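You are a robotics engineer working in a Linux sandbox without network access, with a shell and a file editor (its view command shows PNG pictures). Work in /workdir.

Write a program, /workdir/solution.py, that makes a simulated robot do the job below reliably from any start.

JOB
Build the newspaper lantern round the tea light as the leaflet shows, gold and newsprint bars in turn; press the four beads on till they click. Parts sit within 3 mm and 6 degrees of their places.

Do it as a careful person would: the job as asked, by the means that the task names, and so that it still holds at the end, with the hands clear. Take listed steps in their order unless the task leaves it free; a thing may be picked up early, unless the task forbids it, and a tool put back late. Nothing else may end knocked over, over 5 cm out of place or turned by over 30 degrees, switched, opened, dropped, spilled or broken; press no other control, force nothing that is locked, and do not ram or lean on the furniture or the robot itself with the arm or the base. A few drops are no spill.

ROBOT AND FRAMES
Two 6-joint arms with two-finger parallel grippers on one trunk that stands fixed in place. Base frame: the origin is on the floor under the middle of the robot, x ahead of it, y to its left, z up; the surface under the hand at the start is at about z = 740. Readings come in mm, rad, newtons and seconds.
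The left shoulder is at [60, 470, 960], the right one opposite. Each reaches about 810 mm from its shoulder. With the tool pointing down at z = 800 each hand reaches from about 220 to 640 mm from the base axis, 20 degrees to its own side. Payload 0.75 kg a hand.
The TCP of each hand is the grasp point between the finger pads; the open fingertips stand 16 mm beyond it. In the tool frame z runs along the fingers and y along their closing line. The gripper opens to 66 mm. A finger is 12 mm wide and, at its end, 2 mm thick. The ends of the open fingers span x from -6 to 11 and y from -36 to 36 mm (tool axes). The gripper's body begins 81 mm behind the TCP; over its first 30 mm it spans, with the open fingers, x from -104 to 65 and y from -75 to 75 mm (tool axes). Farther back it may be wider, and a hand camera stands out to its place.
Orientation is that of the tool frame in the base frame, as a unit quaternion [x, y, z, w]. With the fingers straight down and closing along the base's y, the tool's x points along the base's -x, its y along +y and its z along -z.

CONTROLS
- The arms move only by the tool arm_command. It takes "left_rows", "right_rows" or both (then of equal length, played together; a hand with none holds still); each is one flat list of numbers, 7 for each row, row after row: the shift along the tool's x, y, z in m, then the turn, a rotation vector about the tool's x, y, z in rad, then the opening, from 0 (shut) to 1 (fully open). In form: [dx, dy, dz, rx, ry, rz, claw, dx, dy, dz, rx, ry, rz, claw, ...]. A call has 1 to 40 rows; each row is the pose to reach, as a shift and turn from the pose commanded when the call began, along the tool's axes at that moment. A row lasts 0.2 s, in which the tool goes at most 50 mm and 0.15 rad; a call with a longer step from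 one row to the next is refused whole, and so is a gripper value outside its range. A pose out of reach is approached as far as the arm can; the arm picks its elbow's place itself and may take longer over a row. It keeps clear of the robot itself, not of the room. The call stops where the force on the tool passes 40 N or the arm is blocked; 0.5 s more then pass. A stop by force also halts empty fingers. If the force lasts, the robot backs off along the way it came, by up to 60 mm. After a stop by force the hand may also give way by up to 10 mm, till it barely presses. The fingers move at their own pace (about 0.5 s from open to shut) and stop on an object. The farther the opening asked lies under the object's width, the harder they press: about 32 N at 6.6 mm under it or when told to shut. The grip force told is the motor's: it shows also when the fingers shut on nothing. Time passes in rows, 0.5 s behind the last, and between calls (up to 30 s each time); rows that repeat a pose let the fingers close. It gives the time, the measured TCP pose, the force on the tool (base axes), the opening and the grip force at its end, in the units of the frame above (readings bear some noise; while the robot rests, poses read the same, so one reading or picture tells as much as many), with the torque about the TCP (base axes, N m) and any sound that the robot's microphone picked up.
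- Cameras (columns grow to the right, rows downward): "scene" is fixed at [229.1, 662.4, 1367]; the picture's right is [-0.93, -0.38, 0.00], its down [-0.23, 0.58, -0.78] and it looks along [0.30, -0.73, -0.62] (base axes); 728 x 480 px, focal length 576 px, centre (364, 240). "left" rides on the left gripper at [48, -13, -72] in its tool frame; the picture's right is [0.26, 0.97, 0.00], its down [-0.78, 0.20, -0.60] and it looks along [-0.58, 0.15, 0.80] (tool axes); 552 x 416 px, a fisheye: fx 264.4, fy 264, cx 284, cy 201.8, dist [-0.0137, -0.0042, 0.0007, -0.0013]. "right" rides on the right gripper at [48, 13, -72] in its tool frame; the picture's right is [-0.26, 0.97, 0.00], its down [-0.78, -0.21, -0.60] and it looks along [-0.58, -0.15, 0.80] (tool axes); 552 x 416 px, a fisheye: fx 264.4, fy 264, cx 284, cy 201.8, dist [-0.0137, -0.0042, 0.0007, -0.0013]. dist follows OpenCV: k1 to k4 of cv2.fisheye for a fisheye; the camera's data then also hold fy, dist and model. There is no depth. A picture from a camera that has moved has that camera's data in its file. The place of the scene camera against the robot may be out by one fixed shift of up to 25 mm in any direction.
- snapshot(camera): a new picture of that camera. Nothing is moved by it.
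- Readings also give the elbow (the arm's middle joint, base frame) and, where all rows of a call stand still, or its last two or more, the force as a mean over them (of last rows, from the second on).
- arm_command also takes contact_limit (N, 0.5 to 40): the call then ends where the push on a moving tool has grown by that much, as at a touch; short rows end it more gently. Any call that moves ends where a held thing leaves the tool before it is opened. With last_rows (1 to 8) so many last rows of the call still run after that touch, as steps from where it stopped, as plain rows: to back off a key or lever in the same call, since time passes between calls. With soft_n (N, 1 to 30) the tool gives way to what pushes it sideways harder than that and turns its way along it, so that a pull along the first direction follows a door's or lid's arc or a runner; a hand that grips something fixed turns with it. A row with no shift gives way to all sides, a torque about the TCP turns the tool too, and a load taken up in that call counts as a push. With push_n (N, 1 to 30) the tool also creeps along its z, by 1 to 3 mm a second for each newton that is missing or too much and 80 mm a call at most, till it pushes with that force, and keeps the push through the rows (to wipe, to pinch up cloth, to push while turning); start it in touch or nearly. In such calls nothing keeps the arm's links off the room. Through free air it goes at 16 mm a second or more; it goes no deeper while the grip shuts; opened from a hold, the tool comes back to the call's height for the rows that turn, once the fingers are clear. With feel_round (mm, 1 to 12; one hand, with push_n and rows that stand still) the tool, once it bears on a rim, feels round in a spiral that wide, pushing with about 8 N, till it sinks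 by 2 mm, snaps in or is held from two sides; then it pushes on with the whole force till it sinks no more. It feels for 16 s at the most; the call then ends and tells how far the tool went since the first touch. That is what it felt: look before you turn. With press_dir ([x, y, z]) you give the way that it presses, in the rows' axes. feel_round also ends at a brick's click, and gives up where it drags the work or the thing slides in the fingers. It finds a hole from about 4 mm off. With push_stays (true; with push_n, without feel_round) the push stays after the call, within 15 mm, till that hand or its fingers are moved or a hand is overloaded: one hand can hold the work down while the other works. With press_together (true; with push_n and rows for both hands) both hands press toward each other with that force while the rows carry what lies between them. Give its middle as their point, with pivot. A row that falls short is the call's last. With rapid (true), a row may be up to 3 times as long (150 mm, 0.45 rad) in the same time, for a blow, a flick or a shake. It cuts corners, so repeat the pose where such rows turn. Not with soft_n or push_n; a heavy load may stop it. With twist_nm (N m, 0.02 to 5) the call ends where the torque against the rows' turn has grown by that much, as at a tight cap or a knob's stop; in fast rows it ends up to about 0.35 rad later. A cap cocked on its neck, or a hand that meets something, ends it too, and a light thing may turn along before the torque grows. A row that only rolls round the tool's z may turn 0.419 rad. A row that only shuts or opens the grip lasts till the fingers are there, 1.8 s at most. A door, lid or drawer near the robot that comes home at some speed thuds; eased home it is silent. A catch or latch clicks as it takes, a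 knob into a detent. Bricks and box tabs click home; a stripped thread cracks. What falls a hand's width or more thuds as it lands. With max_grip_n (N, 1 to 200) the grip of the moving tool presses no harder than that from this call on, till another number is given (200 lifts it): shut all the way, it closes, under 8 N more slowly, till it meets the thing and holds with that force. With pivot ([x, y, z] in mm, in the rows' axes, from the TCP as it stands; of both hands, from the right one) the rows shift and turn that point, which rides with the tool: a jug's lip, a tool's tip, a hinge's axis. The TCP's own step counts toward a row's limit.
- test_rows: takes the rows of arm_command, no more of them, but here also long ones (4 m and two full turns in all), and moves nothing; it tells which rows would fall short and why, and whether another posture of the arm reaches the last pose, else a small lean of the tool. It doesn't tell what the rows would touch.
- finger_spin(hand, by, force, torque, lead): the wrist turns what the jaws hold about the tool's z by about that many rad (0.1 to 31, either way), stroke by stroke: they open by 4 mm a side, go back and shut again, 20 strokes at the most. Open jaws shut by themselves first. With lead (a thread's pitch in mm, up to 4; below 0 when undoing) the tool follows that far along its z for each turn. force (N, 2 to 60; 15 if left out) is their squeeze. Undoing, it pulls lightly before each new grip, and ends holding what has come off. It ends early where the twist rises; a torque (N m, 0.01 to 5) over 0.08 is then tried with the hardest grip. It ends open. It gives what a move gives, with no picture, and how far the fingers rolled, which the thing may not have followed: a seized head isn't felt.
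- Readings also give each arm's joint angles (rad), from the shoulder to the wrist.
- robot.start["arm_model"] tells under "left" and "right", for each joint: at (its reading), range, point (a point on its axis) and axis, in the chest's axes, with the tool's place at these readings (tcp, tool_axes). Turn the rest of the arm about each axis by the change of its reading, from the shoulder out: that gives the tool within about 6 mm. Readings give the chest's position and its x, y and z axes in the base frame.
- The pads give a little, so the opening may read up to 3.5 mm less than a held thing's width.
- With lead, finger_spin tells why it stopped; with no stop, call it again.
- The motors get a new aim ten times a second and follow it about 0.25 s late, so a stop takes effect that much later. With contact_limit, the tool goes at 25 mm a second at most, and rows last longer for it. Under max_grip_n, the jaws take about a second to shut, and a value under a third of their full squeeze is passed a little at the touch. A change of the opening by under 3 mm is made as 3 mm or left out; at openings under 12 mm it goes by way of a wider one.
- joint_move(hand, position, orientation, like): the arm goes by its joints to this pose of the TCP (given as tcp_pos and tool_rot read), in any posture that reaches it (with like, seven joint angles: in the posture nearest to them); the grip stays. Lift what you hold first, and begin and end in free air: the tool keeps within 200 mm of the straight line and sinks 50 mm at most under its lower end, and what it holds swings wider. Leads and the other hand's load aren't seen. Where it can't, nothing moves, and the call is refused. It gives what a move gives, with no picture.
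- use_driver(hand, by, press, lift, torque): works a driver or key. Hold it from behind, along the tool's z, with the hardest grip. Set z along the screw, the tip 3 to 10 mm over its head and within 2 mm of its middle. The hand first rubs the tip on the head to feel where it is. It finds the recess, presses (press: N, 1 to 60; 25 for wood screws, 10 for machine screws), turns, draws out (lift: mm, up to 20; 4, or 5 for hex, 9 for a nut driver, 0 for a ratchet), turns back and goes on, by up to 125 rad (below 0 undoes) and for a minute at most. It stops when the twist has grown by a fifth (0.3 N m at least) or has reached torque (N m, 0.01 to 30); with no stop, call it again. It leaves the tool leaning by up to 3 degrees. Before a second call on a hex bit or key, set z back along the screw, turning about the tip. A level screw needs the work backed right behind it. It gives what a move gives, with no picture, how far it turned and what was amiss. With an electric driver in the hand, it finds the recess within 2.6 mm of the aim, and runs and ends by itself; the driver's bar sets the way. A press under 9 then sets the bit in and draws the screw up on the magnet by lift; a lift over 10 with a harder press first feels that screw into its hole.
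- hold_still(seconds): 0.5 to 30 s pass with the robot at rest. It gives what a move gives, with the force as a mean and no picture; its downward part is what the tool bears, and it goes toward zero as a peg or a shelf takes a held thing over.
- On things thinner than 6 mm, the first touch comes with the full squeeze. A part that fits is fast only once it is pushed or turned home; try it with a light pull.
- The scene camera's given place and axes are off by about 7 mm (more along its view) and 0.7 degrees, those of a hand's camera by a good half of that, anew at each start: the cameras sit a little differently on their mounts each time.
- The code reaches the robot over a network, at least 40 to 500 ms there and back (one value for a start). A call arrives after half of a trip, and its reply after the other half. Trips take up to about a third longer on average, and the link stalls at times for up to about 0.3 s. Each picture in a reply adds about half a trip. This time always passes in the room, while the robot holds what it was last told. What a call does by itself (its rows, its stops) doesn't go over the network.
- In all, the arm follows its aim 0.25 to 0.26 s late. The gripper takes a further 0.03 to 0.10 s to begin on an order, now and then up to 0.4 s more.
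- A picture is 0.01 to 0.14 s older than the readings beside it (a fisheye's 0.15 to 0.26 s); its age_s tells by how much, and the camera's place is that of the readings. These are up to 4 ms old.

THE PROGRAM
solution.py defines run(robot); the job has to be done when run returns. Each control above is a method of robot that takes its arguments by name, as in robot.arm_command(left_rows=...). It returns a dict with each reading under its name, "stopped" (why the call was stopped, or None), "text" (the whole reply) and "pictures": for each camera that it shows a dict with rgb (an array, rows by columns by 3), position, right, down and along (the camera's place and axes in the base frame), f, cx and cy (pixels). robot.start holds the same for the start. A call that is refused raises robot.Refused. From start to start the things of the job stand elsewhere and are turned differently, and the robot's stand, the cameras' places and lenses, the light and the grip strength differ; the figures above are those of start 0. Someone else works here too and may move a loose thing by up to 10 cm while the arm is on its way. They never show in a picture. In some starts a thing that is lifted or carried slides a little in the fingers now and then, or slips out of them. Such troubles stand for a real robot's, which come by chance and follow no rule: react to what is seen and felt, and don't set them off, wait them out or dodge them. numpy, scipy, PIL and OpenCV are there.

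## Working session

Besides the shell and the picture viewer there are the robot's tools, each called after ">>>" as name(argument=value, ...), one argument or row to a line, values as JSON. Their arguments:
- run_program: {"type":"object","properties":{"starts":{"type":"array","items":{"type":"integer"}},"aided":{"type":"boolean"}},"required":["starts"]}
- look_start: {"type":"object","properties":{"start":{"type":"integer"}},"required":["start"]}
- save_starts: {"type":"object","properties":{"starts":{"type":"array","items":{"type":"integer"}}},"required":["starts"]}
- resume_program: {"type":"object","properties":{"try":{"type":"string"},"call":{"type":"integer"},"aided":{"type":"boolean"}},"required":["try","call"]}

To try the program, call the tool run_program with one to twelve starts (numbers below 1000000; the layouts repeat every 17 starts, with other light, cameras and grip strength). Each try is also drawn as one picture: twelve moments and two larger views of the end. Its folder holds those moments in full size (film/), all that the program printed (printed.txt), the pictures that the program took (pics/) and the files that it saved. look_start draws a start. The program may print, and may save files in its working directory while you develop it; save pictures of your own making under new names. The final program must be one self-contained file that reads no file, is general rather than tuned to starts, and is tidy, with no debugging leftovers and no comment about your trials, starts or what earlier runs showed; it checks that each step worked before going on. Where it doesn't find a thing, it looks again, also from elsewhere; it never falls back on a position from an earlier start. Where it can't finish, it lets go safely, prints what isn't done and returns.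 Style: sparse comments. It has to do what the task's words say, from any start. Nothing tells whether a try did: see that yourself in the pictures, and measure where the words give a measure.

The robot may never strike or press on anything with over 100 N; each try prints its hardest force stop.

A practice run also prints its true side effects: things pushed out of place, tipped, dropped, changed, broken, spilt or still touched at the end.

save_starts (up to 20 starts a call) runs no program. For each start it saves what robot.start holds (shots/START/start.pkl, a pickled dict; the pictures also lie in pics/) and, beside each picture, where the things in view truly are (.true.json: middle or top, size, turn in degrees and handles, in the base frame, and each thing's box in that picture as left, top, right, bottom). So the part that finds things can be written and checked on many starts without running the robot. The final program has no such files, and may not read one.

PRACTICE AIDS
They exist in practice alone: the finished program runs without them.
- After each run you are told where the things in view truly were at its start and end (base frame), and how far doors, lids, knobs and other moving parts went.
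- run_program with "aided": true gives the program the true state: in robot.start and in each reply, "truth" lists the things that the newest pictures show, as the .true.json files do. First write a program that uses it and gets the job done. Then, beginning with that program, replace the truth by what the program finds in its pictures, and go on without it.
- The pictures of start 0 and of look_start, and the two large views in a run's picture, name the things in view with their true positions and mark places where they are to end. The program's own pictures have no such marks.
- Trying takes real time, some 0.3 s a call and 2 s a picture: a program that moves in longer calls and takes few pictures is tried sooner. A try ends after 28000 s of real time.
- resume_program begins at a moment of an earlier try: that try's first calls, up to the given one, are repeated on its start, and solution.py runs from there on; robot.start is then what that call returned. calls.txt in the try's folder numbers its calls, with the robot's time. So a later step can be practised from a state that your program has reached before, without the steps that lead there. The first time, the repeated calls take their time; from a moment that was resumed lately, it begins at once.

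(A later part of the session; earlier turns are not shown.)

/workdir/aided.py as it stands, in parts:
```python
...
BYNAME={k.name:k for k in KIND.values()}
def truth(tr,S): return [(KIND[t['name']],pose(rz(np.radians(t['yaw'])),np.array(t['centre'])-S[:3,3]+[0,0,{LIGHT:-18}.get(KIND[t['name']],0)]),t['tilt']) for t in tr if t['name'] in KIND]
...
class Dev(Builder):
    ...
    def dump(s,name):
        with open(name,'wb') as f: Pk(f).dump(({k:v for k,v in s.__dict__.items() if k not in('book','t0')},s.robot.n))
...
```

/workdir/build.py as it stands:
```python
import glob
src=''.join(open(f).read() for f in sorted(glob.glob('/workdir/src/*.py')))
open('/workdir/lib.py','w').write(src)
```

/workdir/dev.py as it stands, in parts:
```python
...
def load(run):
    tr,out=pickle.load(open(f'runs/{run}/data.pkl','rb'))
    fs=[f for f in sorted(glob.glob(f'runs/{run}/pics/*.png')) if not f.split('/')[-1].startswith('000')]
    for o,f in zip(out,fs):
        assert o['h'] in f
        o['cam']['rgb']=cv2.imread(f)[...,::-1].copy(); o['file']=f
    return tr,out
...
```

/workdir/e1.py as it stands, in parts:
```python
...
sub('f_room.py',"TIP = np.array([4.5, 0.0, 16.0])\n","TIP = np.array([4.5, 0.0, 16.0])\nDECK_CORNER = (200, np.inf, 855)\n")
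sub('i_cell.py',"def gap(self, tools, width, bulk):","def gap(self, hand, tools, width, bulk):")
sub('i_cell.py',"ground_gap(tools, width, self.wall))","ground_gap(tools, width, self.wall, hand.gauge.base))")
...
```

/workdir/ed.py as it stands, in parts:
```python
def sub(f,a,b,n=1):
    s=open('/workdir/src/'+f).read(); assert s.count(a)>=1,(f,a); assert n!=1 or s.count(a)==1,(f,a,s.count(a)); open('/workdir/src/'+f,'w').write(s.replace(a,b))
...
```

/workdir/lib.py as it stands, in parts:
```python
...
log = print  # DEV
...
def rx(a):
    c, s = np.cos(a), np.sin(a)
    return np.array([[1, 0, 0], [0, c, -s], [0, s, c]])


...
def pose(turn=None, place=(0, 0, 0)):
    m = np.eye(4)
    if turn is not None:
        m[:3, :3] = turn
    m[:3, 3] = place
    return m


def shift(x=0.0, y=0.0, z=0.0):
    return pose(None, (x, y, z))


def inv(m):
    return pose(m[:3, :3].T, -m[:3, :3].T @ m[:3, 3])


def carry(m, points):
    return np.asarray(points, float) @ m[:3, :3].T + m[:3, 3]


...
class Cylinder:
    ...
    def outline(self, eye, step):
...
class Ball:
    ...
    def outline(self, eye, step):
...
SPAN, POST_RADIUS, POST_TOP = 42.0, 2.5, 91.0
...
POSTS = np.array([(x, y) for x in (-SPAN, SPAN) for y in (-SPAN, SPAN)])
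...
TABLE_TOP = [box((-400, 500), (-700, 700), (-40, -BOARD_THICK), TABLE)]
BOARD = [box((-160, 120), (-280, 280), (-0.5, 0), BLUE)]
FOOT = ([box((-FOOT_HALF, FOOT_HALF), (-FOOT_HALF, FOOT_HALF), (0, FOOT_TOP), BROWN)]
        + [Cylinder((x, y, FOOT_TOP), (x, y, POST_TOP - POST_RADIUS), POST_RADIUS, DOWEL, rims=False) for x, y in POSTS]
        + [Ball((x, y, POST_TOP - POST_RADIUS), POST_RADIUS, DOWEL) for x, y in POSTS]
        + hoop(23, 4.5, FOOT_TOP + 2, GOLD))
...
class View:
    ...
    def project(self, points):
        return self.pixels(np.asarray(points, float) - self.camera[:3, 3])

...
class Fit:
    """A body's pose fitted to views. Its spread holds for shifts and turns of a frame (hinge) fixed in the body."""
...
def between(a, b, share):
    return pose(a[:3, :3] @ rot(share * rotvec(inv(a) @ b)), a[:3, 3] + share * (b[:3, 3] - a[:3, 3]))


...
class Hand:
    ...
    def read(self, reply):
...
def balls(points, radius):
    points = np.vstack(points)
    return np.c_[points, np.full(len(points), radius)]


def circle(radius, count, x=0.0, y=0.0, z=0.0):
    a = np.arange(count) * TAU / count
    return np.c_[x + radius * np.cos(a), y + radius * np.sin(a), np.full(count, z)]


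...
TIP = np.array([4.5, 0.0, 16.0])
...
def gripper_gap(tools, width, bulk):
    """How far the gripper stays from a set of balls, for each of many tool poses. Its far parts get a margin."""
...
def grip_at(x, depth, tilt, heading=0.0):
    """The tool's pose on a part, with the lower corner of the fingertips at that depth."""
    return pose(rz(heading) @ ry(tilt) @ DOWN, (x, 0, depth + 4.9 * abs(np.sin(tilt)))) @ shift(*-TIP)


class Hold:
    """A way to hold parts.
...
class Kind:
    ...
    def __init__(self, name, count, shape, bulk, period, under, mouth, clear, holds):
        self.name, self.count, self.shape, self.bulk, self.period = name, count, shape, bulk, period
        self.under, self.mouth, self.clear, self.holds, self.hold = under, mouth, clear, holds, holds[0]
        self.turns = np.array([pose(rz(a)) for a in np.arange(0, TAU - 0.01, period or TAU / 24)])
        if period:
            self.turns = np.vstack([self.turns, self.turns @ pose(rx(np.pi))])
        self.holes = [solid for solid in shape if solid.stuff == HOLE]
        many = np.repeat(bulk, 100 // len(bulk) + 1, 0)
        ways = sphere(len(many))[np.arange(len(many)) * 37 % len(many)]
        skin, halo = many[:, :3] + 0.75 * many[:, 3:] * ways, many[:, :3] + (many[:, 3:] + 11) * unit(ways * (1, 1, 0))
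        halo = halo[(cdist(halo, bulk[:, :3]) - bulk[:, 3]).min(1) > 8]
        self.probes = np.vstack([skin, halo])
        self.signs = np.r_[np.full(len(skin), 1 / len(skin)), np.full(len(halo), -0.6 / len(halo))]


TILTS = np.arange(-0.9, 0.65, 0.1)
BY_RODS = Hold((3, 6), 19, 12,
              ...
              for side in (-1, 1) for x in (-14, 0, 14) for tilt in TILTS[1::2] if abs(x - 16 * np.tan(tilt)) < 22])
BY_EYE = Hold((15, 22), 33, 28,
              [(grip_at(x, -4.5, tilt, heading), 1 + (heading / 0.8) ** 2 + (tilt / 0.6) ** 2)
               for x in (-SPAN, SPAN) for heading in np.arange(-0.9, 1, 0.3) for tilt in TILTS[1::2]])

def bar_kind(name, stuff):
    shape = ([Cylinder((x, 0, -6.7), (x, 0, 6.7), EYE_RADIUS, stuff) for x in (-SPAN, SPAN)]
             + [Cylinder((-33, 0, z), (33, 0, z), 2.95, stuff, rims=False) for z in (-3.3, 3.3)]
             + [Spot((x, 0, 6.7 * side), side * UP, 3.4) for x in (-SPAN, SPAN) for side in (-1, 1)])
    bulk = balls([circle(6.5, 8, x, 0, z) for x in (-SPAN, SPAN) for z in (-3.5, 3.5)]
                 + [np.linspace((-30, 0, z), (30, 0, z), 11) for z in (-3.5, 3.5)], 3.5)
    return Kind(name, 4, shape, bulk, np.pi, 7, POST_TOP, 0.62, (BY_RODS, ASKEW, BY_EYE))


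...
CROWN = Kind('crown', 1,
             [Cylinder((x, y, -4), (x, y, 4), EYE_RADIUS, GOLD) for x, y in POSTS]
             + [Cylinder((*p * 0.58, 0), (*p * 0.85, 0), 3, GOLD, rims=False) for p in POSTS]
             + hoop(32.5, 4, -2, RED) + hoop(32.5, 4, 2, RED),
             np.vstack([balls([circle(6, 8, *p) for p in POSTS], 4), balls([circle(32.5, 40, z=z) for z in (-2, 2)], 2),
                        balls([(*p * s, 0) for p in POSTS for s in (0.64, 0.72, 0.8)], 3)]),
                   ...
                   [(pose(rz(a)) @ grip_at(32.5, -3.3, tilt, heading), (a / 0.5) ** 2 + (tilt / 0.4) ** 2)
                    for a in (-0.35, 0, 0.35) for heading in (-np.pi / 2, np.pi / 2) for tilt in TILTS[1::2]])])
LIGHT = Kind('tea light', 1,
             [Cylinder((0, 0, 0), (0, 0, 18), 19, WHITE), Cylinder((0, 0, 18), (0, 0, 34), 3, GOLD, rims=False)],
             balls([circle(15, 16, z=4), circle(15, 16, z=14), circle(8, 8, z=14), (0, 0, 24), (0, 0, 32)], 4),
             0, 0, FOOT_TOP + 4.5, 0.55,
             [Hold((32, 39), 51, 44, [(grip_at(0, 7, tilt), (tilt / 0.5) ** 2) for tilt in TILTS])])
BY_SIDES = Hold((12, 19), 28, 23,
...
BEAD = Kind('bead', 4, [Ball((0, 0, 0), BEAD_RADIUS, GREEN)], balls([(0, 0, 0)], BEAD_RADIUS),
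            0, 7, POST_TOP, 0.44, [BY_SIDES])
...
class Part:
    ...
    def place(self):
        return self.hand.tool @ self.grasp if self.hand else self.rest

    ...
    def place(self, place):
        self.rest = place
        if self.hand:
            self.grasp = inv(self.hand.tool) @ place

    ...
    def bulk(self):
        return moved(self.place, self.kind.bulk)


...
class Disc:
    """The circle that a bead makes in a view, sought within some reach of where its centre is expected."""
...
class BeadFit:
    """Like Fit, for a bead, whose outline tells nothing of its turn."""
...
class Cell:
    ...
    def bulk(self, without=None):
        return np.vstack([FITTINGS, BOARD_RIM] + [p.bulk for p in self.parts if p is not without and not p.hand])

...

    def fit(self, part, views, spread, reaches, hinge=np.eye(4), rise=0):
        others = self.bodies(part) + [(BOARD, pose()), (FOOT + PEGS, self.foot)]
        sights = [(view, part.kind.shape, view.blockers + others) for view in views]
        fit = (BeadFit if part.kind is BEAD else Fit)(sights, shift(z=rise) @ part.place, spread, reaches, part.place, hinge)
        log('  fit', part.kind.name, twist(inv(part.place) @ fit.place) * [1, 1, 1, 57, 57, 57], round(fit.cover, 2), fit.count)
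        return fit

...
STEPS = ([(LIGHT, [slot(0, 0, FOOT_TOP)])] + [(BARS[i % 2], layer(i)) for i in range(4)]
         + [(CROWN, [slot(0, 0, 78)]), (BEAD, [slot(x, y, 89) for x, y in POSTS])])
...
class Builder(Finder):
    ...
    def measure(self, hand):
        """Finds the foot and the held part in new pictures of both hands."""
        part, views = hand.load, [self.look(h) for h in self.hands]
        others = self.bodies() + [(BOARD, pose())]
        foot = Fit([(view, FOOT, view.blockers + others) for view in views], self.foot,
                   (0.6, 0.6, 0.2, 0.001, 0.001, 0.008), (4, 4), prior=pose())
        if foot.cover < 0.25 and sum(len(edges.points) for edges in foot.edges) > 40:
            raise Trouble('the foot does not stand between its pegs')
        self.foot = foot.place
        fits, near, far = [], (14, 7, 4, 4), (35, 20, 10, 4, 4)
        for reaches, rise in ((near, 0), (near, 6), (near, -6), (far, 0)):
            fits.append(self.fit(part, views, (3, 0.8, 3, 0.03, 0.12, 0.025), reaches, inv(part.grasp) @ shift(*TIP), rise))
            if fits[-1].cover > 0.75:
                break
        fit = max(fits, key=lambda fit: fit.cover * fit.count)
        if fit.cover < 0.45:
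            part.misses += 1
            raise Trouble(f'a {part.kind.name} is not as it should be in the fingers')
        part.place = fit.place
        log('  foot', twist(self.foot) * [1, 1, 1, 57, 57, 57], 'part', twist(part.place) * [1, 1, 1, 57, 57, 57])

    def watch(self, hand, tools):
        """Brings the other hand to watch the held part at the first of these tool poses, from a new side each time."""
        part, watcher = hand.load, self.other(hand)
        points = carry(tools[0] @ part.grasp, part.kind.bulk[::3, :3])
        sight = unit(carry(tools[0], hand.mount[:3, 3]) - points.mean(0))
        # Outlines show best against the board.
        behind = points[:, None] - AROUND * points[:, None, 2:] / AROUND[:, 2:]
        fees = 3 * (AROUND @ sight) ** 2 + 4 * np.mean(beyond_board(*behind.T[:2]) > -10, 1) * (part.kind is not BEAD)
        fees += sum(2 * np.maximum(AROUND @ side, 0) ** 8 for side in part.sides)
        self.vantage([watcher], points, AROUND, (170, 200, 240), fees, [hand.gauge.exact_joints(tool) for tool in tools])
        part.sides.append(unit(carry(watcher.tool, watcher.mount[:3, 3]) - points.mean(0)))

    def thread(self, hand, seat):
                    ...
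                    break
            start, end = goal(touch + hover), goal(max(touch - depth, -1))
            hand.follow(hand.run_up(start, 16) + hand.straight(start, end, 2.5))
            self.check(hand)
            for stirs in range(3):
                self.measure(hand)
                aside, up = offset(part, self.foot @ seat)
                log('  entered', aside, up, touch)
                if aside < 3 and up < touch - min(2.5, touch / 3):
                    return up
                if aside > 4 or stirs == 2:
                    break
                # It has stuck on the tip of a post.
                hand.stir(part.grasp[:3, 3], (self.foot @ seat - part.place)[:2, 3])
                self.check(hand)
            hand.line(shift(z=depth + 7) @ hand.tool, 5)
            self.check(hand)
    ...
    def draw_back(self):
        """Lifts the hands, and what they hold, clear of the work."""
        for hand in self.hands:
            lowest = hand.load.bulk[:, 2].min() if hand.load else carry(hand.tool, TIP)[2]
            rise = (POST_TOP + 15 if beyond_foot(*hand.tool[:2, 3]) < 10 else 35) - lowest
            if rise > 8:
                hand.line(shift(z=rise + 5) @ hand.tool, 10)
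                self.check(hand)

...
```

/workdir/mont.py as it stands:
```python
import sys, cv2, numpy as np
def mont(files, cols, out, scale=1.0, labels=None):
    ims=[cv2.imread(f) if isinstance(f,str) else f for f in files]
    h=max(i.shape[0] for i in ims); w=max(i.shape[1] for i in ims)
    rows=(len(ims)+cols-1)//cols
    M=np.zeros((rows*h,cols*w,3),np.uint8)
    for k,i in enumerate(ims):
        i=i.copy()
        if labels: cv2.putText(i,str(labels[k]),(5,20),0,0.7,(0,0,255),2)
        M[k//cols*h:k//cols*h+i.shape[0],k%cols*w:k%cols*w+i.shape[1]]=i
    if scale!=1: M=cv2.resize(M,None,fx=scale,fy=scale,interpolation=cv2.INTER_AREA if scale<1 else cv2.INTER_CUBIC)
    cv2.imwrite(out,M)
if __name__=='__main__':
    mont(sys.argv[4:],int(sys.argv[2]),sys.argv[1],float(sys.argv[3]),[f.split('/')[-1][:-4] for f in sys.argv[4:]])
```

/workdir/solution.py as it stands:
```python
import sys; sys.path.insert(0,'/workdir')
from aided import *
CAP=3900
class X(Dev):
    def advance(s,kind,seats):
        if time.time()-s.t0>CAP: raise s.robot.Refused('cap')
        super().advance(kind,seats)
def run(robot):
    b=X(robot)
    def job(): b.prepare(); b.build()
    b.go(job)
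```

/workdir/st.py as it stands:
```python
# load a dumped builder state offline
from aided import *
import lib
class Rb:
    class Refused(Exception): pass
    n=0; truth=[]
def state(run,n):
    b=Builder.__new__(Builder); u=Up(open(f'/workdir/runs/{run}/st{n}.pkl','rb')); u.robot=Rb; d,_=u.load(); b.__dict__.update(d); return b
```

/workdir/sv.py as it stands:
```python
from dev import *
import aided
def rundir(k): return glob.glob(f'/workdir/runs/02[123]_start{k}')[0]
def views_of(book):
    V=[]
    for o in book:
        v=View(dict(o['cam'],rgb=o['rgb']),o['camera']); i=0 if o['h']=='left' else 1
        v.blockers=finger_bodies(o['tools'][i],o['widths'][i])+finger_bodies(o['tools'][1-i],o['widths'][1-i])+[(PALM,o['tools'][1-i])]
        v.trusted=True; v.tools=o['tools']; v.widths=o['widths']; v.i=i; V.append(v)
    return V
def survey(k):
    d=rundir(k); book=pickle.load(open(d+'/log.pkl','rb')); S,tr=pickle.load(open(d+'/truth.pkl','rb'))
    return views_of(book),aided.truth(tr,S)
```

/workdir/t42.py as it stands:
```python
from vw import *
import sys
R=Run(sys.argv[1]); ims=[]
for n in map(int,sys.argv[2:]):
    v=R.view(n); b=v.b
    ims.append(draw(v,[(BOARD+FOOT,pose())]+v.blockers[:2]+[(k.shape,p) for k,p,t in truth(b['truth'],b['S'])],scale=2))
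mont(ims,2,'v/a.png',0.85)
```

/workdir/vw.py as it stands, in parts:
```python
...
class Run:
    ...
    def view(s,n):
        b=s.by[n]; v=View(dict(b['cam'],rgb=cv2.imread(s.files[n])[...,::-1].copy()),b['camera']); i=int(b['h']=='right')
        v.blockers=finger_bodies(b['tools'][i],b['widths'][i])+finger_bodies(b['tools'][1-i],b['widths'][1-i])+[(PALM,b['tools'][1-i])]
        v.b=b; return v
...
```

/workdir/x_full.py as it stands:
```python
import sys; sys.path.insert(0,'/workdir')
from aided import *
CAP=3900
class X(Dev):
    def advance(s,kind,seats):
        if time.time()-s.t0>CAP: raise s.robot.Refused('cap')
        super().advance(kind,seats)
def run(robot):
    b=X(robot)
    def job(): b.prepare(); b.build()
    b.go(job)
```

```bash
cd /workdir && mkdir -p old/s6 && cp src/*.py old/s6/ && cat > e7.py <<'E'
from ed import *
between('src/g_kinds.py','TILTS = np.arange','BY_EYE = Hold','''TILTS = np.arange(-1, 0.65, 0.1)
EYES = balls([circle(6.5, 8, x, 0, z) for x in (-SPAN, SPAN) for z in (-3.5, 3.5)], 3.5)


def between_eyes(grips):
    """Those of the grips on a bar in which the shut fingers keep clear of its eyes."""
    gaps = gripper_gap(np.array([grip for grip, _ in grips]), 5, EYES)
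    return [(grip, fee + 4 * max(1 - gap / 9, 0) ** 2) for (grip, fee), gap in zip(grips, gaps) if gap > 2.5]


BY_RODS = Hold((3, 6), 19, 12,
               between_eyes([(grip_at(x, depth, tilt), (x / 22) ** 2 + (tilt / 0.6) ** 2 + (depth + 5))
                             for depth in (-5, -2.5) for x in (-18, -9, 0, 9, 18) for tilt in TILTS]))
ASKEW = Hold((3, 13.5), 24, 22,
             between_eyes([(pose(rx(side * roll)) @ grip_at(x, -4.5, tilt), (x / 22) ** 2 + (tilt / 0.6) ** 2 + fee)
                           for roll, fee in ((0, 0), (0.25, 0.5), (0.5, 2), (1.05, 0), (1.2, 0.5), (1.35, 2), (1.55, 6))
                           for side in (-1, 1) for x in (-14, 0, 14) for tilt in TILTS[2::2]]))
''')
sub('src/g_kinds.py','for heading in np.arange(-0.9, 1, 0.3) for tilt in TILTS[1::2]','for heading in np.arange(-0.9, 1, 0.3) for tilt in TILTS[2::2]')
sub('src/g_kinds.py','for heading in (-np.pi / 2, np.pi / 2) for tilt in TILTS[1::2]','for heading in (-np.pi / 2, np.pi / 2) for tilt in TILTS[2::2]')
sub('src/g_kinds.py','(tilt / 0.5) ** 2) for tilt in TILTS])','(tilt / 0.5) ** 2) for tilt in TILTS[1:]])')
sub('src/g_kinds.py','''    bulk = balls([circle(6.5, 8, x, 0, z) for x in (-SPAN, SPAN) for z in (-3.5, 3.5)]
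                 + [np.linspace((-30, 0, z), (30, 0, z), 11) for z in (-3.5, 3.5)], 3.5)
''','''    bulk = np.vstack([EYES, balls([np.linspace((-30, 0, z), (30, 0, z), 11) for z in (-3.5, 3.5)], 3.5)])
''')
sub('src/k_job.py','if aside < 3 and up <','if aside < 6.5 and up <')
sub('src/k_job.py','lowest = hand.load.bulk[:, 2].min() if hand.load','lowest = np.min(hand.load.bulk @ [0, 0, 1, -1]) if hand.load')
E
cat ed.py; python e7.py && python build.py && python -c "
from lib import *
print(len(BY_RODS.grips),len(ASKEW.grips))"; grep -n "TILTS" src/*.py | cut -c1-150
```

```text
def sub(f,a,b,n=1):
    s=open('/workdir/src/'+f).read(); assert s.count(a)>=1,(f,a); assert n!=1 or s.count(a)==1,(f,a,s.count(a)); open('/workdir/src/'+f,'w').write(s.replace(a,b))
def between(f,a,b,new):
    s=open('/workdir/src/'+f).read(); assert s.count(a)==1,(f,a,s.count(a)); i=s.index(a); j=s.index(b,i+1) if b else len(s); open('/workdir/src/'+f,'w').write(s[:i]+new+s[j:])
src/g_kinds.py:51:TILTS = np.arange(-0.9, 0.65, 0.1)
src/g_kinds.py:54:                for depth in (-5, -2.5) for x in (-18, -9, 0, 9, 18) for tilt in TILTS if abs(x - 16 * np.tan(tilt)) < 22])
src/g_kinds.py:58:              for side in (-1, 1) for x in (-14, 0, 14) for tilt in TILTS[1::2] if abs(x - 16 * np.tan(tilt)) < 22])
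src/g_kinds.py:61:               for x in (-SPAN, SPAN) for heading in np.arange(-0.9, 1, 0.3) for tilt in TILTS[1::2]])
src/g_kinds.py:84:                    for a in (-0.35, 0, 0.35) for heading in (-np.pi / 2, np.pi / 2) for tilt in TILTS[1::2]])])
src/g_kinds.py:89:             [Hold((32, 39), 51, 44, [(grip_at(0, 7, tilt), (tilt / 0.5) ** 2) for tilt in TILTS])])Traceback (most recent call last):
  File "/workdir/e7.py", line 2, in <module>
    between('src/g_kinds.py','TILTS = np.arange','BY_EYE = Hold','''TILTS = np.arange(-1, 0.65, 0.1)
    ~~~~~~~^^^^^^^^^^^^^^^^^^^^^^^^^^^^^^^^^^^^^^^^^^^^^^^^^^^^^^^^^^^^^^^^^^^^^^^^^^^^^^^^^^^^^^^^^
    EYES = balls([circle(6.5, 8, x, 0, z) for x in (-SPAN, SPAN) for z in (-3.5, 3.5)], 3.5)
    ^^^^^^^^^^^^^^^^^^^^^^^^^^^^^^^^^^^^^^^^^^^^^^^^^^^^^^^^^^^^^^^^^^^^^^^^^^^^^^^^^^^^^^^^
    ...<14 lines>...
                               for side in (-1, 1) for x in (-14, 0, 14) for tilt in TILTS[2::2]]))
                               ^^^^^^^^^^^^^^^^^^^^^^^^^^^^^^^^^^^^^^^^^^^^^^^^^^^^^^^^^^^^^^^^^^^^
    ''')
    ^^^^
  File "/workdir/ed.py", line 4, in between
    s=open('/workdir/src/'+f).read(); assert s.count(a)==1,(f,a,s.count(a)); i=s.index(a); j=s.index(b,i+1) if b else len(s); open('/workdir/src/'+f,'w').write(s[:i]+new+s[j:])
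      ~~~~^^^^^^^^^^^^^^^^^^^
FileNotFoundError: [Errno 2] No such file or directory: '/workdir/src/src/g_kinds.py'
```

```bash
cd /workdir && sed -i "s#'src/#'#" e7.py && python e7.py && python build.py && python -c "
from lib import *
print(len(BY_RODS.grips),len(ASKEW.grips))" && (timeout 550 python dry.py 4 0 10 15 > d1.txt 2>&1 & timeout 550 python dry.py 16 6 9 12 13 > d2.txt 2>&1; wait; cat d1.txt d2.txt | cut -c1-150)
```

```text
144 306
#### layout 4 14 [(0, 0), (0, 0), (0, 0), (0, 0)] 13s
===== gold bar 9.6 right 2 [102.3  -26.     7.    -0.     0.     1.42]
  release cost inf True
  set down 5.1 [ -45.   -125.      7.     -0.      0.     -0.22]
46s
#### layout 0 14 [(0, 0), (0, 0), (0, 0), (0, 0)] 13s
===== gold bar 5.4 right 0 [-88.8  -18.     7.    -0.     0.     1.48]
34s
#### layout 10 14 [(0, 0), (0, 0), (0, 0), (0, 0)] 11s
  tight route [16.29 -3.15]
===== newsprint bar 7.3 left 0 [-80.   288.8    2.28  -0.22   0.02   2.95]
  tight route [ -2.71 393.45]
  tight route [ -2.16 408.75]
49s
#### layout 15 14 [(0, 0), (0, 0), (0, 0), (0, 0)] 13s
34s
#### layout 16 14 [(0, 0), (0, 0), (0, 0), (0, 0)] 13s
===== gold bar 8.3 left 2 [ 49.2  290.8    1.65  -0.01   0.12   0.08]
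  release cost inf True
  set down 5.6 [-95.   125.     7.    -0.     0.    -1.57]
===== gold bar 6.8 left 0 [-95.   125.     7.     0.     0.    -1.57]
===== newsprint bar 7.1 left 0 [-101.2   288.8     3.02    0.24    0.17    0.13]
51s
#### layout 6 14 [(0, 0), (0, 0), (0, 0), (0, 0)] 15s
===== gold bar 9.6 left 1 [142.6  158.    -2.     1.21   1.2    1.2 ]
  release cost inf True
  set down 6.1 [-95.   125.    11.39   1.75  -1.91  -0.73]
===== newsprint bar 9.8 right 2 [96.8   2.3   7.   -0.    0.    1.83]
  release cost inf True
  set down 1.0 [ -20.   -125.      7.     -0.      0.     -0.22]
41s
#### layout 9 14 [(0, 0), (0, 0), (0, 0), (0, 0)] 13s
  tight route [-1.71 -4.85]
===== newsprint bar 8.1 right 1 [-106.3  -301.5    -2.      1.57    0.03    0.03]
  release cost inf True
  set down 4.3 [ -70.   -200.     13.84    0.1    -0.39   -2.43]
45s
#### layout 12 14 [(0, 0), (0, 0), (0, 0), (0, 0)] 16s
===== newsprint bar 11.4 left 1 [ 58.3  293.2   -2.     0.04   2.2    2.2 ]
  release cost inf True
  set down 5.2 [-70.   175.    11.93   0.33   0.53   2.18]
46s
#### layout 13 14 [(0, 0), (0, 0), (0, 0), (0, 0)] 15s
  tight route [ 1.17 -2.61]
===== gold bar 5.5 right 0 [ -58.8  -194.      7.     -0.      0.      0.04]
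===== newsprint bar 8.0 right 1 [  69.1  -304.3    -2.      1.57   -0.01   -0.01]
  release cost inf False
  set down 5.2 [ -70.   -150.     13.25    0.36    0.21    1.03]
===== newsprint bar 8.6 left 2 [ 64.8  116.     7.    -0.     0.     0.28]
  release cost inf True
  set down 1.3 [  5.  150.    7.    0.   -0.    0.3]
40s
```

```bash
cd /workdir && cat > t60.py <<'E'
import sys,copy,glob,re
from vw import *
def placed(solids,P):
    out=[]
    for s in solids:
        if isinstance(s,(Cylinder,Ball)):
            s=copy.copy(s); s.centre=carry(P,s.centre)
            if isinstance(s,Cylinder): s.axis=P[:3,:3]@s.axis
            out.append(s)
    return out
SE=[(k,s) for k,ss in STEPS for s in ss]
res=[]
for run in sys.argv[2:]:
    R=Run(run); L=open(f'runs/{run}/log.txt').read().split('\n'); calls=[]
    for i,l in enumerate(L):
        if l.startswith('  offset') and 'bead' in L[i-3]: calls.append(int(L[i-2].split()[-1]))
    for n in calls:
        row=[]
        for mode in range(4):
            views=[]
            for c in (n-1,n):
                v=R.view(c); b=v.b; extra=[]; others=[(TABLE_TOP,pose())]
                for name,P,h in b['parts']:
                    k=BYNAME[name]; seat=[s for kk,s in SE if kk is k and np.linalg.norm((s-P)[:3,3])<5]
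                    use=seat and not h and k is not LIGHT and (mode==1 and k is not BEAD or mode==2 or mode==3 and k in(CROWN,BEAD))
                    if use: extra+=placed(k.shape,b['foot']@seat[0]@shift(z=1.0*(k is BEAD)))
                    else: others.append((k.shape,P))
                tool=b['tools'][int(b['h']=='right')]
                f=Fit([(v,BOARD+FOOT+extra,v.blockers+others)],pose(),(2,2,2,.012,.012,.012),(4,4,4),hinge=tool)
                v.camera=inv(f.place)@v.camera; views.append(v)
            P=[P for name,P,h in b['parts'] if h][0]; T=truth(b['truth'],b['S']); t=min((x for x in T if x[0] is BEAD),key=lambda x:np.linalg.norm((x[1]-P)[:3,3]))[1][:3,3]
            F=[x['centre'] for x in b['truth'] if x['name']=='lantern foot']; F=np.array(F[0][:2])-b['S'][:2,3] if F else np.zeros(2)
            fb=BeadFit([(v,None,[]) for v in views],P,(3,3,3),(14,),P,pose())
            row.append(fb.place[:3,3]-t-np.r_[b['foot'][:2,3]-F,0])
        res.append(row); print(run,n,*[str(np.round(r,1)) for r in row],flush=True)
pickle.dump(res,open(sys.argv[1],'wb'))
E
(timeout 560 python t60.py a.pkl 034_start79 031_start59 031_start64 031_start65 032_start75 > d1.txt 2>&1 & timeout 560 python t60.py b.pkl 034_start72 034_start73 034_start76 032_start69 032_start71 031_start53 > d2.txt 2>&1; wait); cat d1.txt | cut -c1-130 | head -30; python -c "
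import pickle,numpy as np
r=np.array(pickle.load(open('a.pkl','rb'))+pickle.load(open('b.pkl','rb')));print(r.shape)
e=np.linalg.norm(r[...,:2],axis=-1);print(np.sqrt((e**2).mean(0)),np.percentile(e,90,0),e.max(0),r[...,2].mean(0),r[...,2].std(0))"
```

```text
034_start79 352 [-1.6 -0.1  0.8] [-2.1 -0.   0.4] [-2.1 -0.   0.4] [-1.9  0.   0.1]
034_start79 405 [-2.9  0.8  0.3] [-1.9  1.1  0.4] [-1.8  1.1  0.4] [-1.9  1.2  0.5]
031_start59 365 [-1.  -1.1 -0.9] [-0.9 -0.3 -0.9] [-0.9 -0.3 -0.9] [-1.  -0.3 -1.1]
031_start59 368 [-1.3 -1.3 -0.1] [-1.2 -0.4 -0.2] [-1.2 -0.4 -0.2] [-1.1 -0.3 -0.2]
031_start59 419 [ 1.1 -0.1 -0.7] [ 0.3 -1.2 -0. ] [ 0.4 -1.3 -0. ] [ 0.5 -1.2  0. ]
031_start59 424 [ 1.3 -0.3 -0.2] [ 0.4 -1.2  0.7] [ 0.5 -1.3  0.6] [ 0.4 -1.2  0.6]
031_start59 427 [ 1.1  0.3 -0.8] [ 0.2 -0.6 -0.1] [ 0.3 -0.7 -0.1] [ 0.3 -0.6 -0.1]
031_start59 476 [0.3 0.4 0.3] [-0.6 -0.1 -0.1] [-0.5 -0.1 -0.1] [-0.5  0.2 -0.3]
031_start59 595 [-0.9  0.5  1. ] [-0.6 -0.   0.8] [-0.5 -0.1  0.8] [-0.5  0.   0.9]
031_start59 599 [-0.1  0.3  0.2] [ 0.2 -0.1  0.1] [ 0.3 -0.2  0.1] [0.2 0.  0.1]
031_start59 602 [-0.4  1.   0.3] [-0.1  0.7  0.2] [-0.1  0.7  0.1] [-0.1  0.8  0.2]
031_start64 341 [-0.6  0.1  0.5] [-1.  -0.9  0.2] [-1.  -0.9  0.2] [-1.  -0.4  0.4]
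031_start64 346 [-0.2  0.2  1. ] [-0.6 -0.8  0.7] [-0.6 -0.8  0.7] [-0.5 -0.2  0.8]
031_start64 390 [ 0.8 -1.6 -0. ] [ 0.7 -1.5  0.1] [ 0.7 -1.5  0.1] [ 0.8 -1.7  0.2]
031_start64 444 [ 0.4 -0.4  1. ] [ 0.2 -1.   0.5] [ 0.2 -1.   0.5] [ 0.4 -0.3  0.8]
031_start64 449 [-0.3 -0.7  1. ] [-0.5 -1.4  0.6] [-0.5 -1.3  0.7] [-0.3 -0.6  1. ]
031_start64 454 [ 0.2 -0.5  0.5] [-0.1 -1.2  0.1] [-0.1 -1.1  0.2] [ 0.1 -0.4  0.5]
031_start64 505 [ 3.5 -0.4  1.2] [ 2.8 -0.4  1.8] [ 3.3 -1.1  1.3] [ 3.  -0.3  1.8]
031_start64 510 [ 2.7 -0.3  0.4] [ 2.2 -0.4 -0.1] [ 2.3 -0.5 -0.2] [2.2 0.  0.1]
031_start64 513 [ 2.4  0.1 -0.8] [ 2.2  0.2 -0.7] [ 2.3  0.1 -0.8] [ 2.3  0.4 -0.7]
031_start65 436 [-0.   0.1  0.9] [-0.5 -0.3  0. ] [-0.5 -0.3  0. ] [-0.7  0.1  0.4]
031_start65 481 [-1.1  0.2  0.5] [-1.  -1.1  0.3] [-1.  -1.1  0.3] [-1.1 -1.2  0.3]
031_start65 505 [-1.9  0.3  0.9] [-1.  -0.2  1.1] [-0.9 -0.3  1.1] [-0.9 -0.4  0.9]
031_start65 559 [1.4 0.2 0. ] [ 0.8 -0.  -0.8] [ 0.8 -0.  -0.8] [ 0.9 -0.3 -0.6]
031_start65 564 [ 0.1 -0.7  1. ] [ 0.  -0.8 -0.1] [ 0.1 -0.8 -0.2] [ 0.2 -1.1  0. ]
031_start65 567 [ 0.5 -0.3  0. ] [-0.2 -0.8 -0.5] [-0.2 -0.8 -0.5] [ 0.1 -1.1 -0.3]
031_start65 593 [ 1.8 -0.1 -0.4] [0.4 0.3 0.4] [0.4 0.4 0.4] [0.5 0.6 0.4]
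031_start65 597 [ 1.3  0.3 -0.1] [0.  0.9 0.7] [0.  1.  0.7] [0.  1.2 0.6]
031_start65 645 [-0.8 -0.9  1.1] [-0.  -0.5  0.8] [-0.2 -0.6  0.7] [-0.1 -0.5  1. ]
031_start65 650 [-0.3 -0.7  0.7] [ 0.4 -0.3  0.5] [ 0.2 -0.3  0.3] [ 0.2 -0.1  0.7]
(78, 4, 3)
[1.26069936 1.11833373 1.13920292 1.14257978] [1.82511911 1.6441854  1.64411337 1.73789032] [3.52697022 2.85510239 3.48950585 2.9945663 ] [0.30001645 0.16494913 0.15372483 0.25323219] [0.74469538 0.5526864  0.5324929  0.63921709]
```

```bash
cd /workdir && cat > t61.py <<'E'
import sys
from vw import *
ims=[]
for a in sys.argv[1:]:
    run,n=a.split(':'); n=int(n); R=Run(run)
    for c in (n-1,n):
        v=R.view(c); b=v.b
        P=[P for name,P,h in R.by[n]['parts'] if h][0]; T=truth(R.by[n]['truth'],b['S']); t=min((x for x in T if x[0] is BEAD),key=lambda x:np.linalg.norm((x[1]-P)[:3,3]))[1][:3,3]
        d=Disc(v,[],P[:3,3],14); r=int(28*130/np.linalg.norm(v.camera[:3,3]-t))+12; s=470/(2*r)
        x,y=v.project(t); im=cv2.warpAffine(v.rgb[...,::-1].astype('u1'),np.array([[s,0,s*(r-x)],[0,s,s*(r-y)]]),(470,470),flags=cv2.INTER_CUBIC)
        for cen,col in((t,(255,0,255)),(d.centre,(0,255,255))):
            for p in v.project(Ball(cen,9,0).outline(v.camera[:3,3],0.01)[0]): cv2.circle(im,tuple(int(k) for k in s*(p-(x,y)+r)),1,col,-1)
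        for post in POSTS:
            for p in v.project(Ball((*post,88.5),2.5,0).outline(v.camera[:3,3],0.01)[0]): cv2.circle(im,tuple(int(k) for k in s*(p-(x,y)+r)),1,(0,0,255),-1)
        print(a,c,b['h'],'ray',d.ray,'miss',(d.centre-t)-d.ray*((d.centre-t)@d.ray),'depth %.1f'%((d.centre-t)@d.ray),'cover %.2f'%d.cover); ims.append(im)
mont(ims,4,'v/a.png',1)
E
python t61.py 034_start79:352 034_start79:405 031_start64:510 031_start65:505
```

```text
034_start79:352 351 left ray [-0.15 -0.9  -0.42] miss [-0.34 -0.36  0.9 ] depth 1.9 cover 0.62
034_start79:352 352 right ray [ 0.46  0.02 -0.89] miss [-0.95  0.21 -0.49] depth -2.1 cover 0.88
034_start79:405 404 left ray [-0.44 -0.79 -0.41] miss [ 1.23 -1.07  0.74] depth 4.5 cover 0.52
034_start79:405 405 right ray [ 0.51  0.15 -0.85] miss [-1.64  0.82 -0.85] depth -2.0 cover 0.88
031_start64:510 509 left ray [ 0.91  0.17 -0.38] miss [0.49 0.55 1.41] depth 1.7 cover 0.90
031_start64:510 510 right ray [-0.17  0.9  -0.41] miss [2.37 1.63 2.59] depth 0.6 cover 0.08
031_start65:505 504 left ray [ 0.43 -0.78 -0.45] miss [-0.94 -1.14  1.06] depth -6.0 cover 0.60
031_start65:505 505 right ray [ 0.36  0.07 -0.93] miss [-0.89 -0.64 -0.39] depth -1.0 cover 0.85
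```

View /workdir/v/a.png

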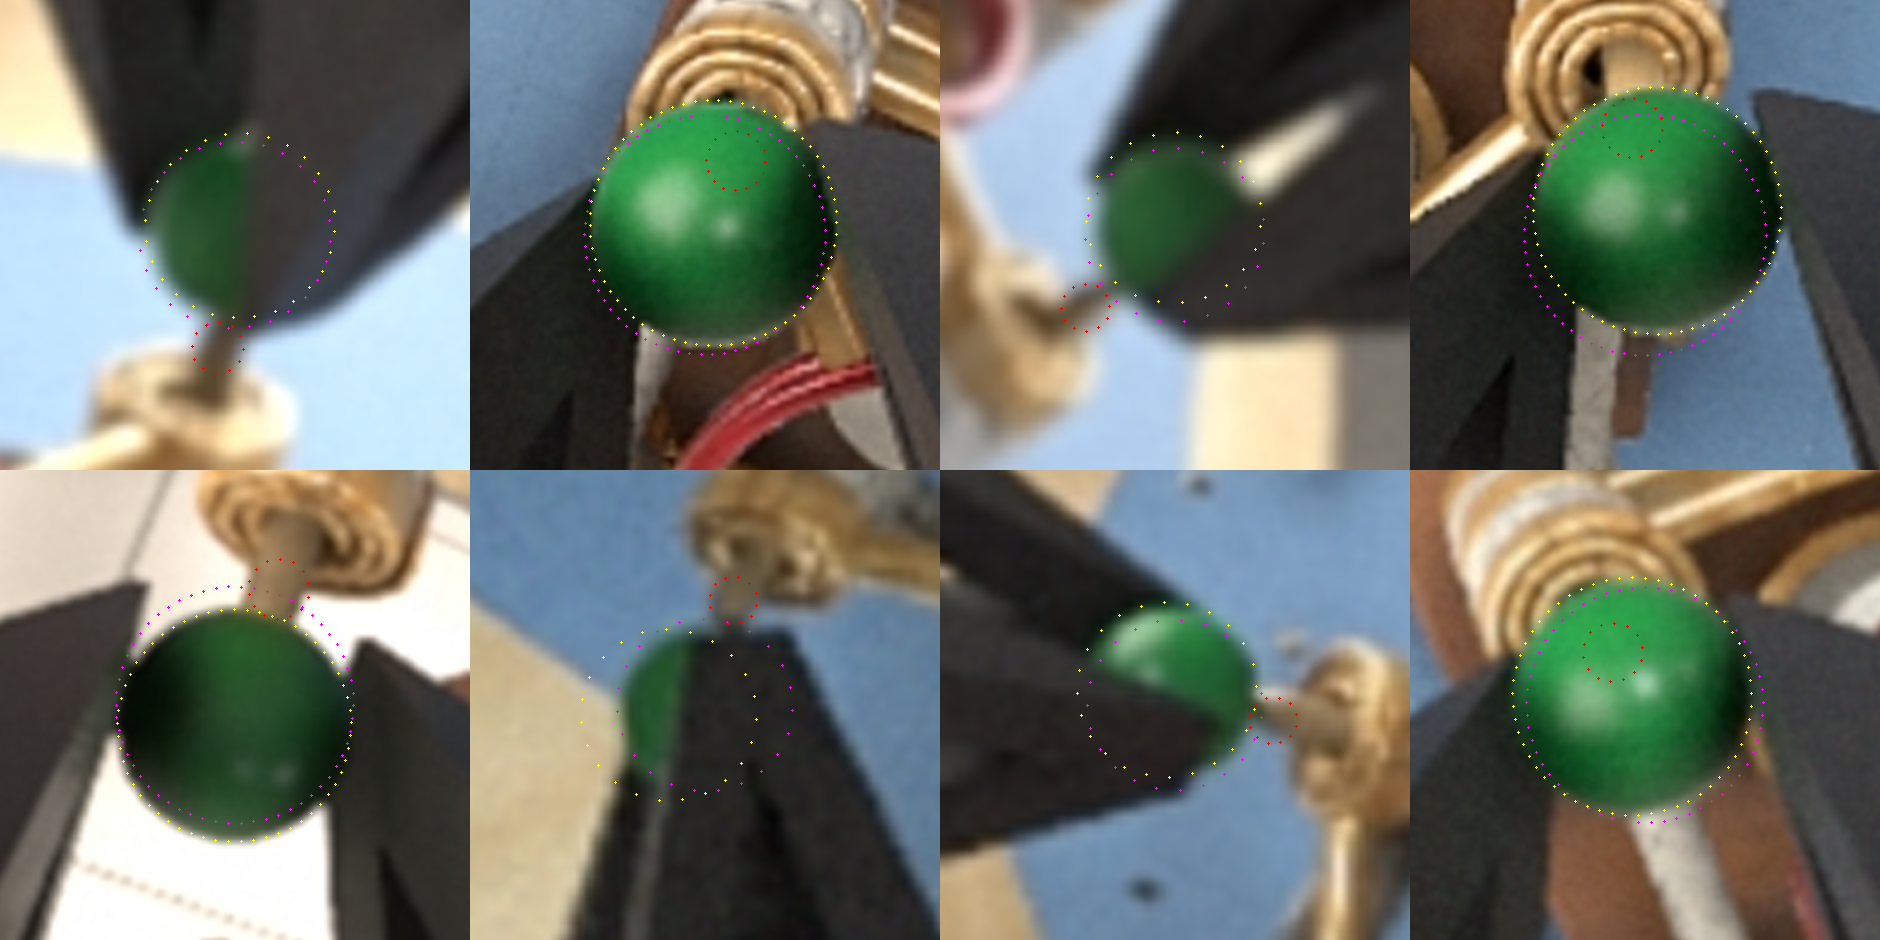

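```bash
cd /workdir && cat > e8.py <<'E'
from ed import *
sub('g_kinds.py','''        self.probes = np.vstack([skin, halo])
''','''        self.skin, self.probes = skin, np.vstack([skin, halo])
''')
sub('k_job.py','part.kind.bulk[::3, :3])','part.kind.skin[::6])')
sub('i_cell.py','def fit(self, part, views, spread, reaches, hinge=np.eye(4), rise=0):','def fit(self, part, views, spread, reaches, hinge=np.eye(4), start=(0, 0, 0)):')
sub('i_cell.py','(sights, shift(z=rise) @ part.place, spread','(sights, part.place @ shift(*start), spread')
sub('k_job.py','''        for reaches, rise in ((near, 0), (near, 6), (near, -6), (far, 0)):
            fits.append(self.fit(part, views, (3, 0.8, 3, 0.03, 0.12, 0.025), reaches, inv(part.grasp) @ shift(*TIP), rise))
''','''        for reaches, x, z in ((near, 0, 0), (near, 0, 6), (near, 0, -6), (near, 8, 0), (near, -8, 0), (far, 0, 0)):
            fits.append(self.fit(part, views, (3, 0.8, 3, 0.03, 0.12, 0.025), reaches, inv(part.grasp) @ shift(*TIP), (x, 0, z)))
''')
E
python e8.py && python build.py && cat > t62.py <<'E'
import sys
from vw import *
from st import state
import lib
run=sys.argv[1]; R=Run(run); b=state(run,int(sys.argv[2])); lib.log=lambda *a:None
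for n in map(int,sys.argv[3:]):
    V=[R.view(n-1),R.view(n)]; e=R.by[n]
    b.parts=[]
    for name,P,h in e['parts']:
        p=Part(BYNAME[name]); p.place=P; b.parts.append(p)
        if h: part=p; tool=e['tools'][int(h=='right')]
    t=min((x for x in truth(e['truth'],e['S']) if x[0] is part.kind),key=lambda x:np.linalg.norm((x[1]-part.place)[:3,3]))
    print(n,'prior',part.place[:3,3],'true',t[1][:3,3],t[2])
    near=(14,7,4,4)
    for st in ((0,0,0),(0,0,6),(0,0,-6),(8,0,0),(-8,0,0)):
        f=b.fit(part,V,(3,0.8,3,0.03,0.12,0.025),near,inv(part.place)@tool@shift(*TIP),st)
        print('  ',st,f.place[:3,3],'%.0f'%np.degrees(np.arcsin(f.place[2,0])),round(f.cover,2),f.count)
E
python t62.py 034_start72 128 142 147; python t42.py 034_start72 141 142
```

```text
142 prior [ 42.13   0.52 111.59] true [ 42.  -7. 109.] 1
   (0, 0, 0) [ 42.34  -0.35 112.24] -2 0.38 37
   (0, 0, 6) [ 42.58  -2.65 114.48] 3 0.47 39
   (0, 0, -6) [ 42.59   0.61 113.8 ] 10 0.61 66
   (8, 0, 0) [ 42.37  -0.37 112.31] -2 0.38 37
   (-8, 0, 0) [ 42.6    0.62 113.8 ] 10 0.61 67
147 prior [ 42.29   0.29 102.91] true [ 42.  -7. 101.] 3
   (0, 0, 0) [ 42.44   0.21 105.59] 7 0.66 67
   (0, 0, 6) [ 42.53   0.71 106.01] 8 0.57 57
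   (0, 0, -6) [ 42.45   0.15 105.55] 7 0.64 61
   (8, 0, 0) [ 42.47   0.99 103.75] 5 0.52 52
   (-8, 0, 0) [ 42.44   0.14 105.64] 7 0.65 65
```

View /workdir/v/a.png

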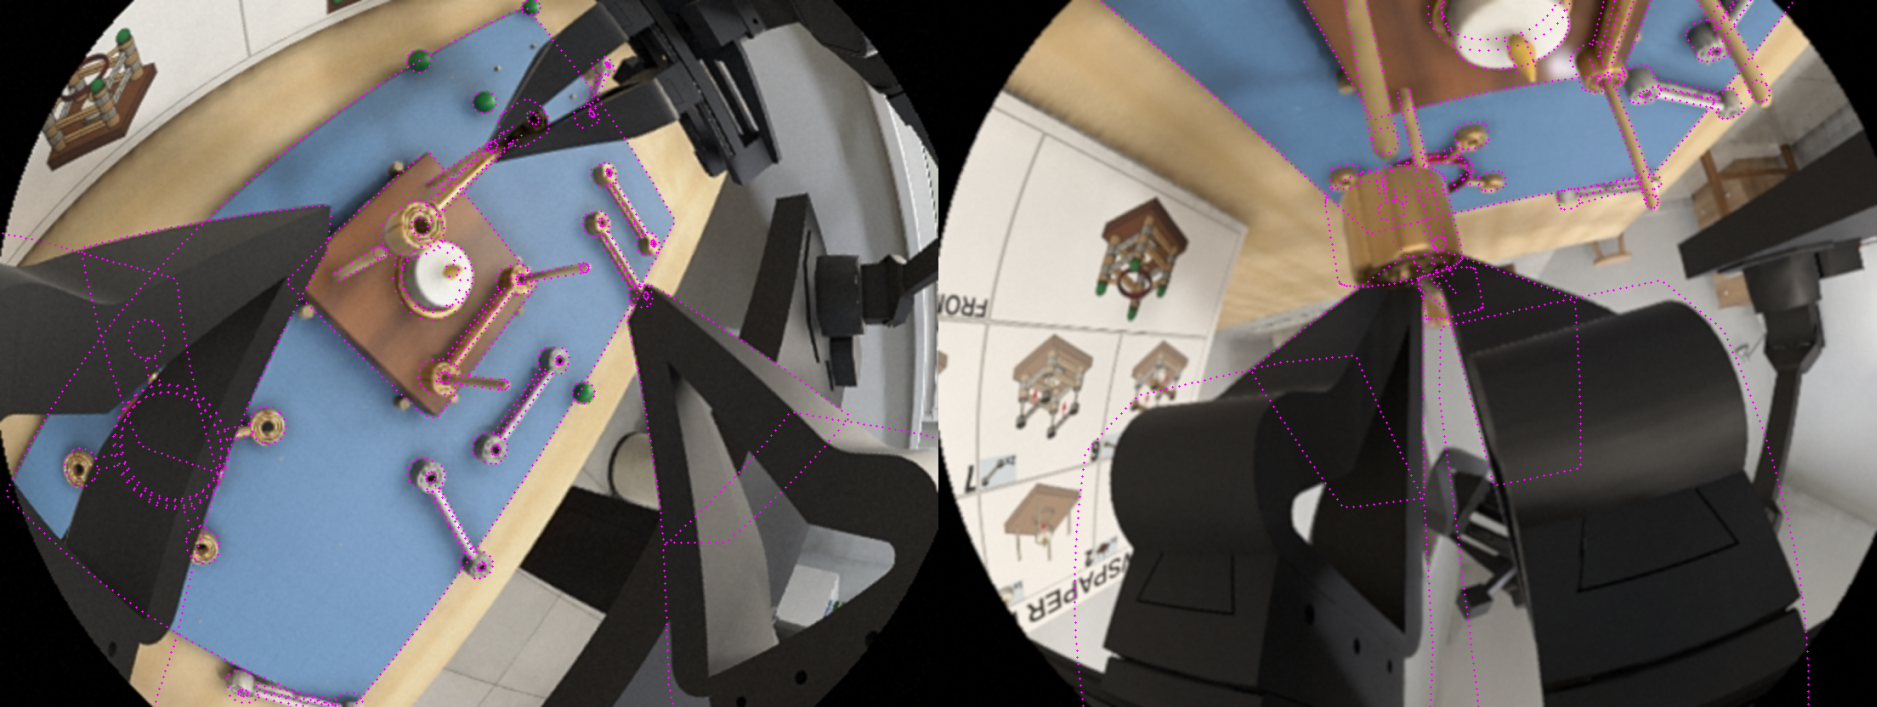

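```bash
cd /workdir && cp x_full.py solution.py && (timeout 300 python dry.py 1 > d1.txt 2>&1 & timeout 300 python dry.py 0 > d2.txt 2>&1; wait; cat d1.txt d2.txt | cut -c1-150)
```

```text
#### layout 1 14 [(0, 0), (0, 0), (0, 109), (0, 0)] 16s
===== bead 13.7 right 9 [129.43 -22.63  -4.88   0.     0.     0.  ]
  set down 2.4 [-95.   100.     7.19  -0.09   0.17   1.59]
113s
#### layout 0 14 [(0, 0), (0, 0), (0, 0), (0, 0)] 16s
===== gold bar 5.4 right 0 [-88.8  -18.     7.    -0.     0.     1.48]
54s
```

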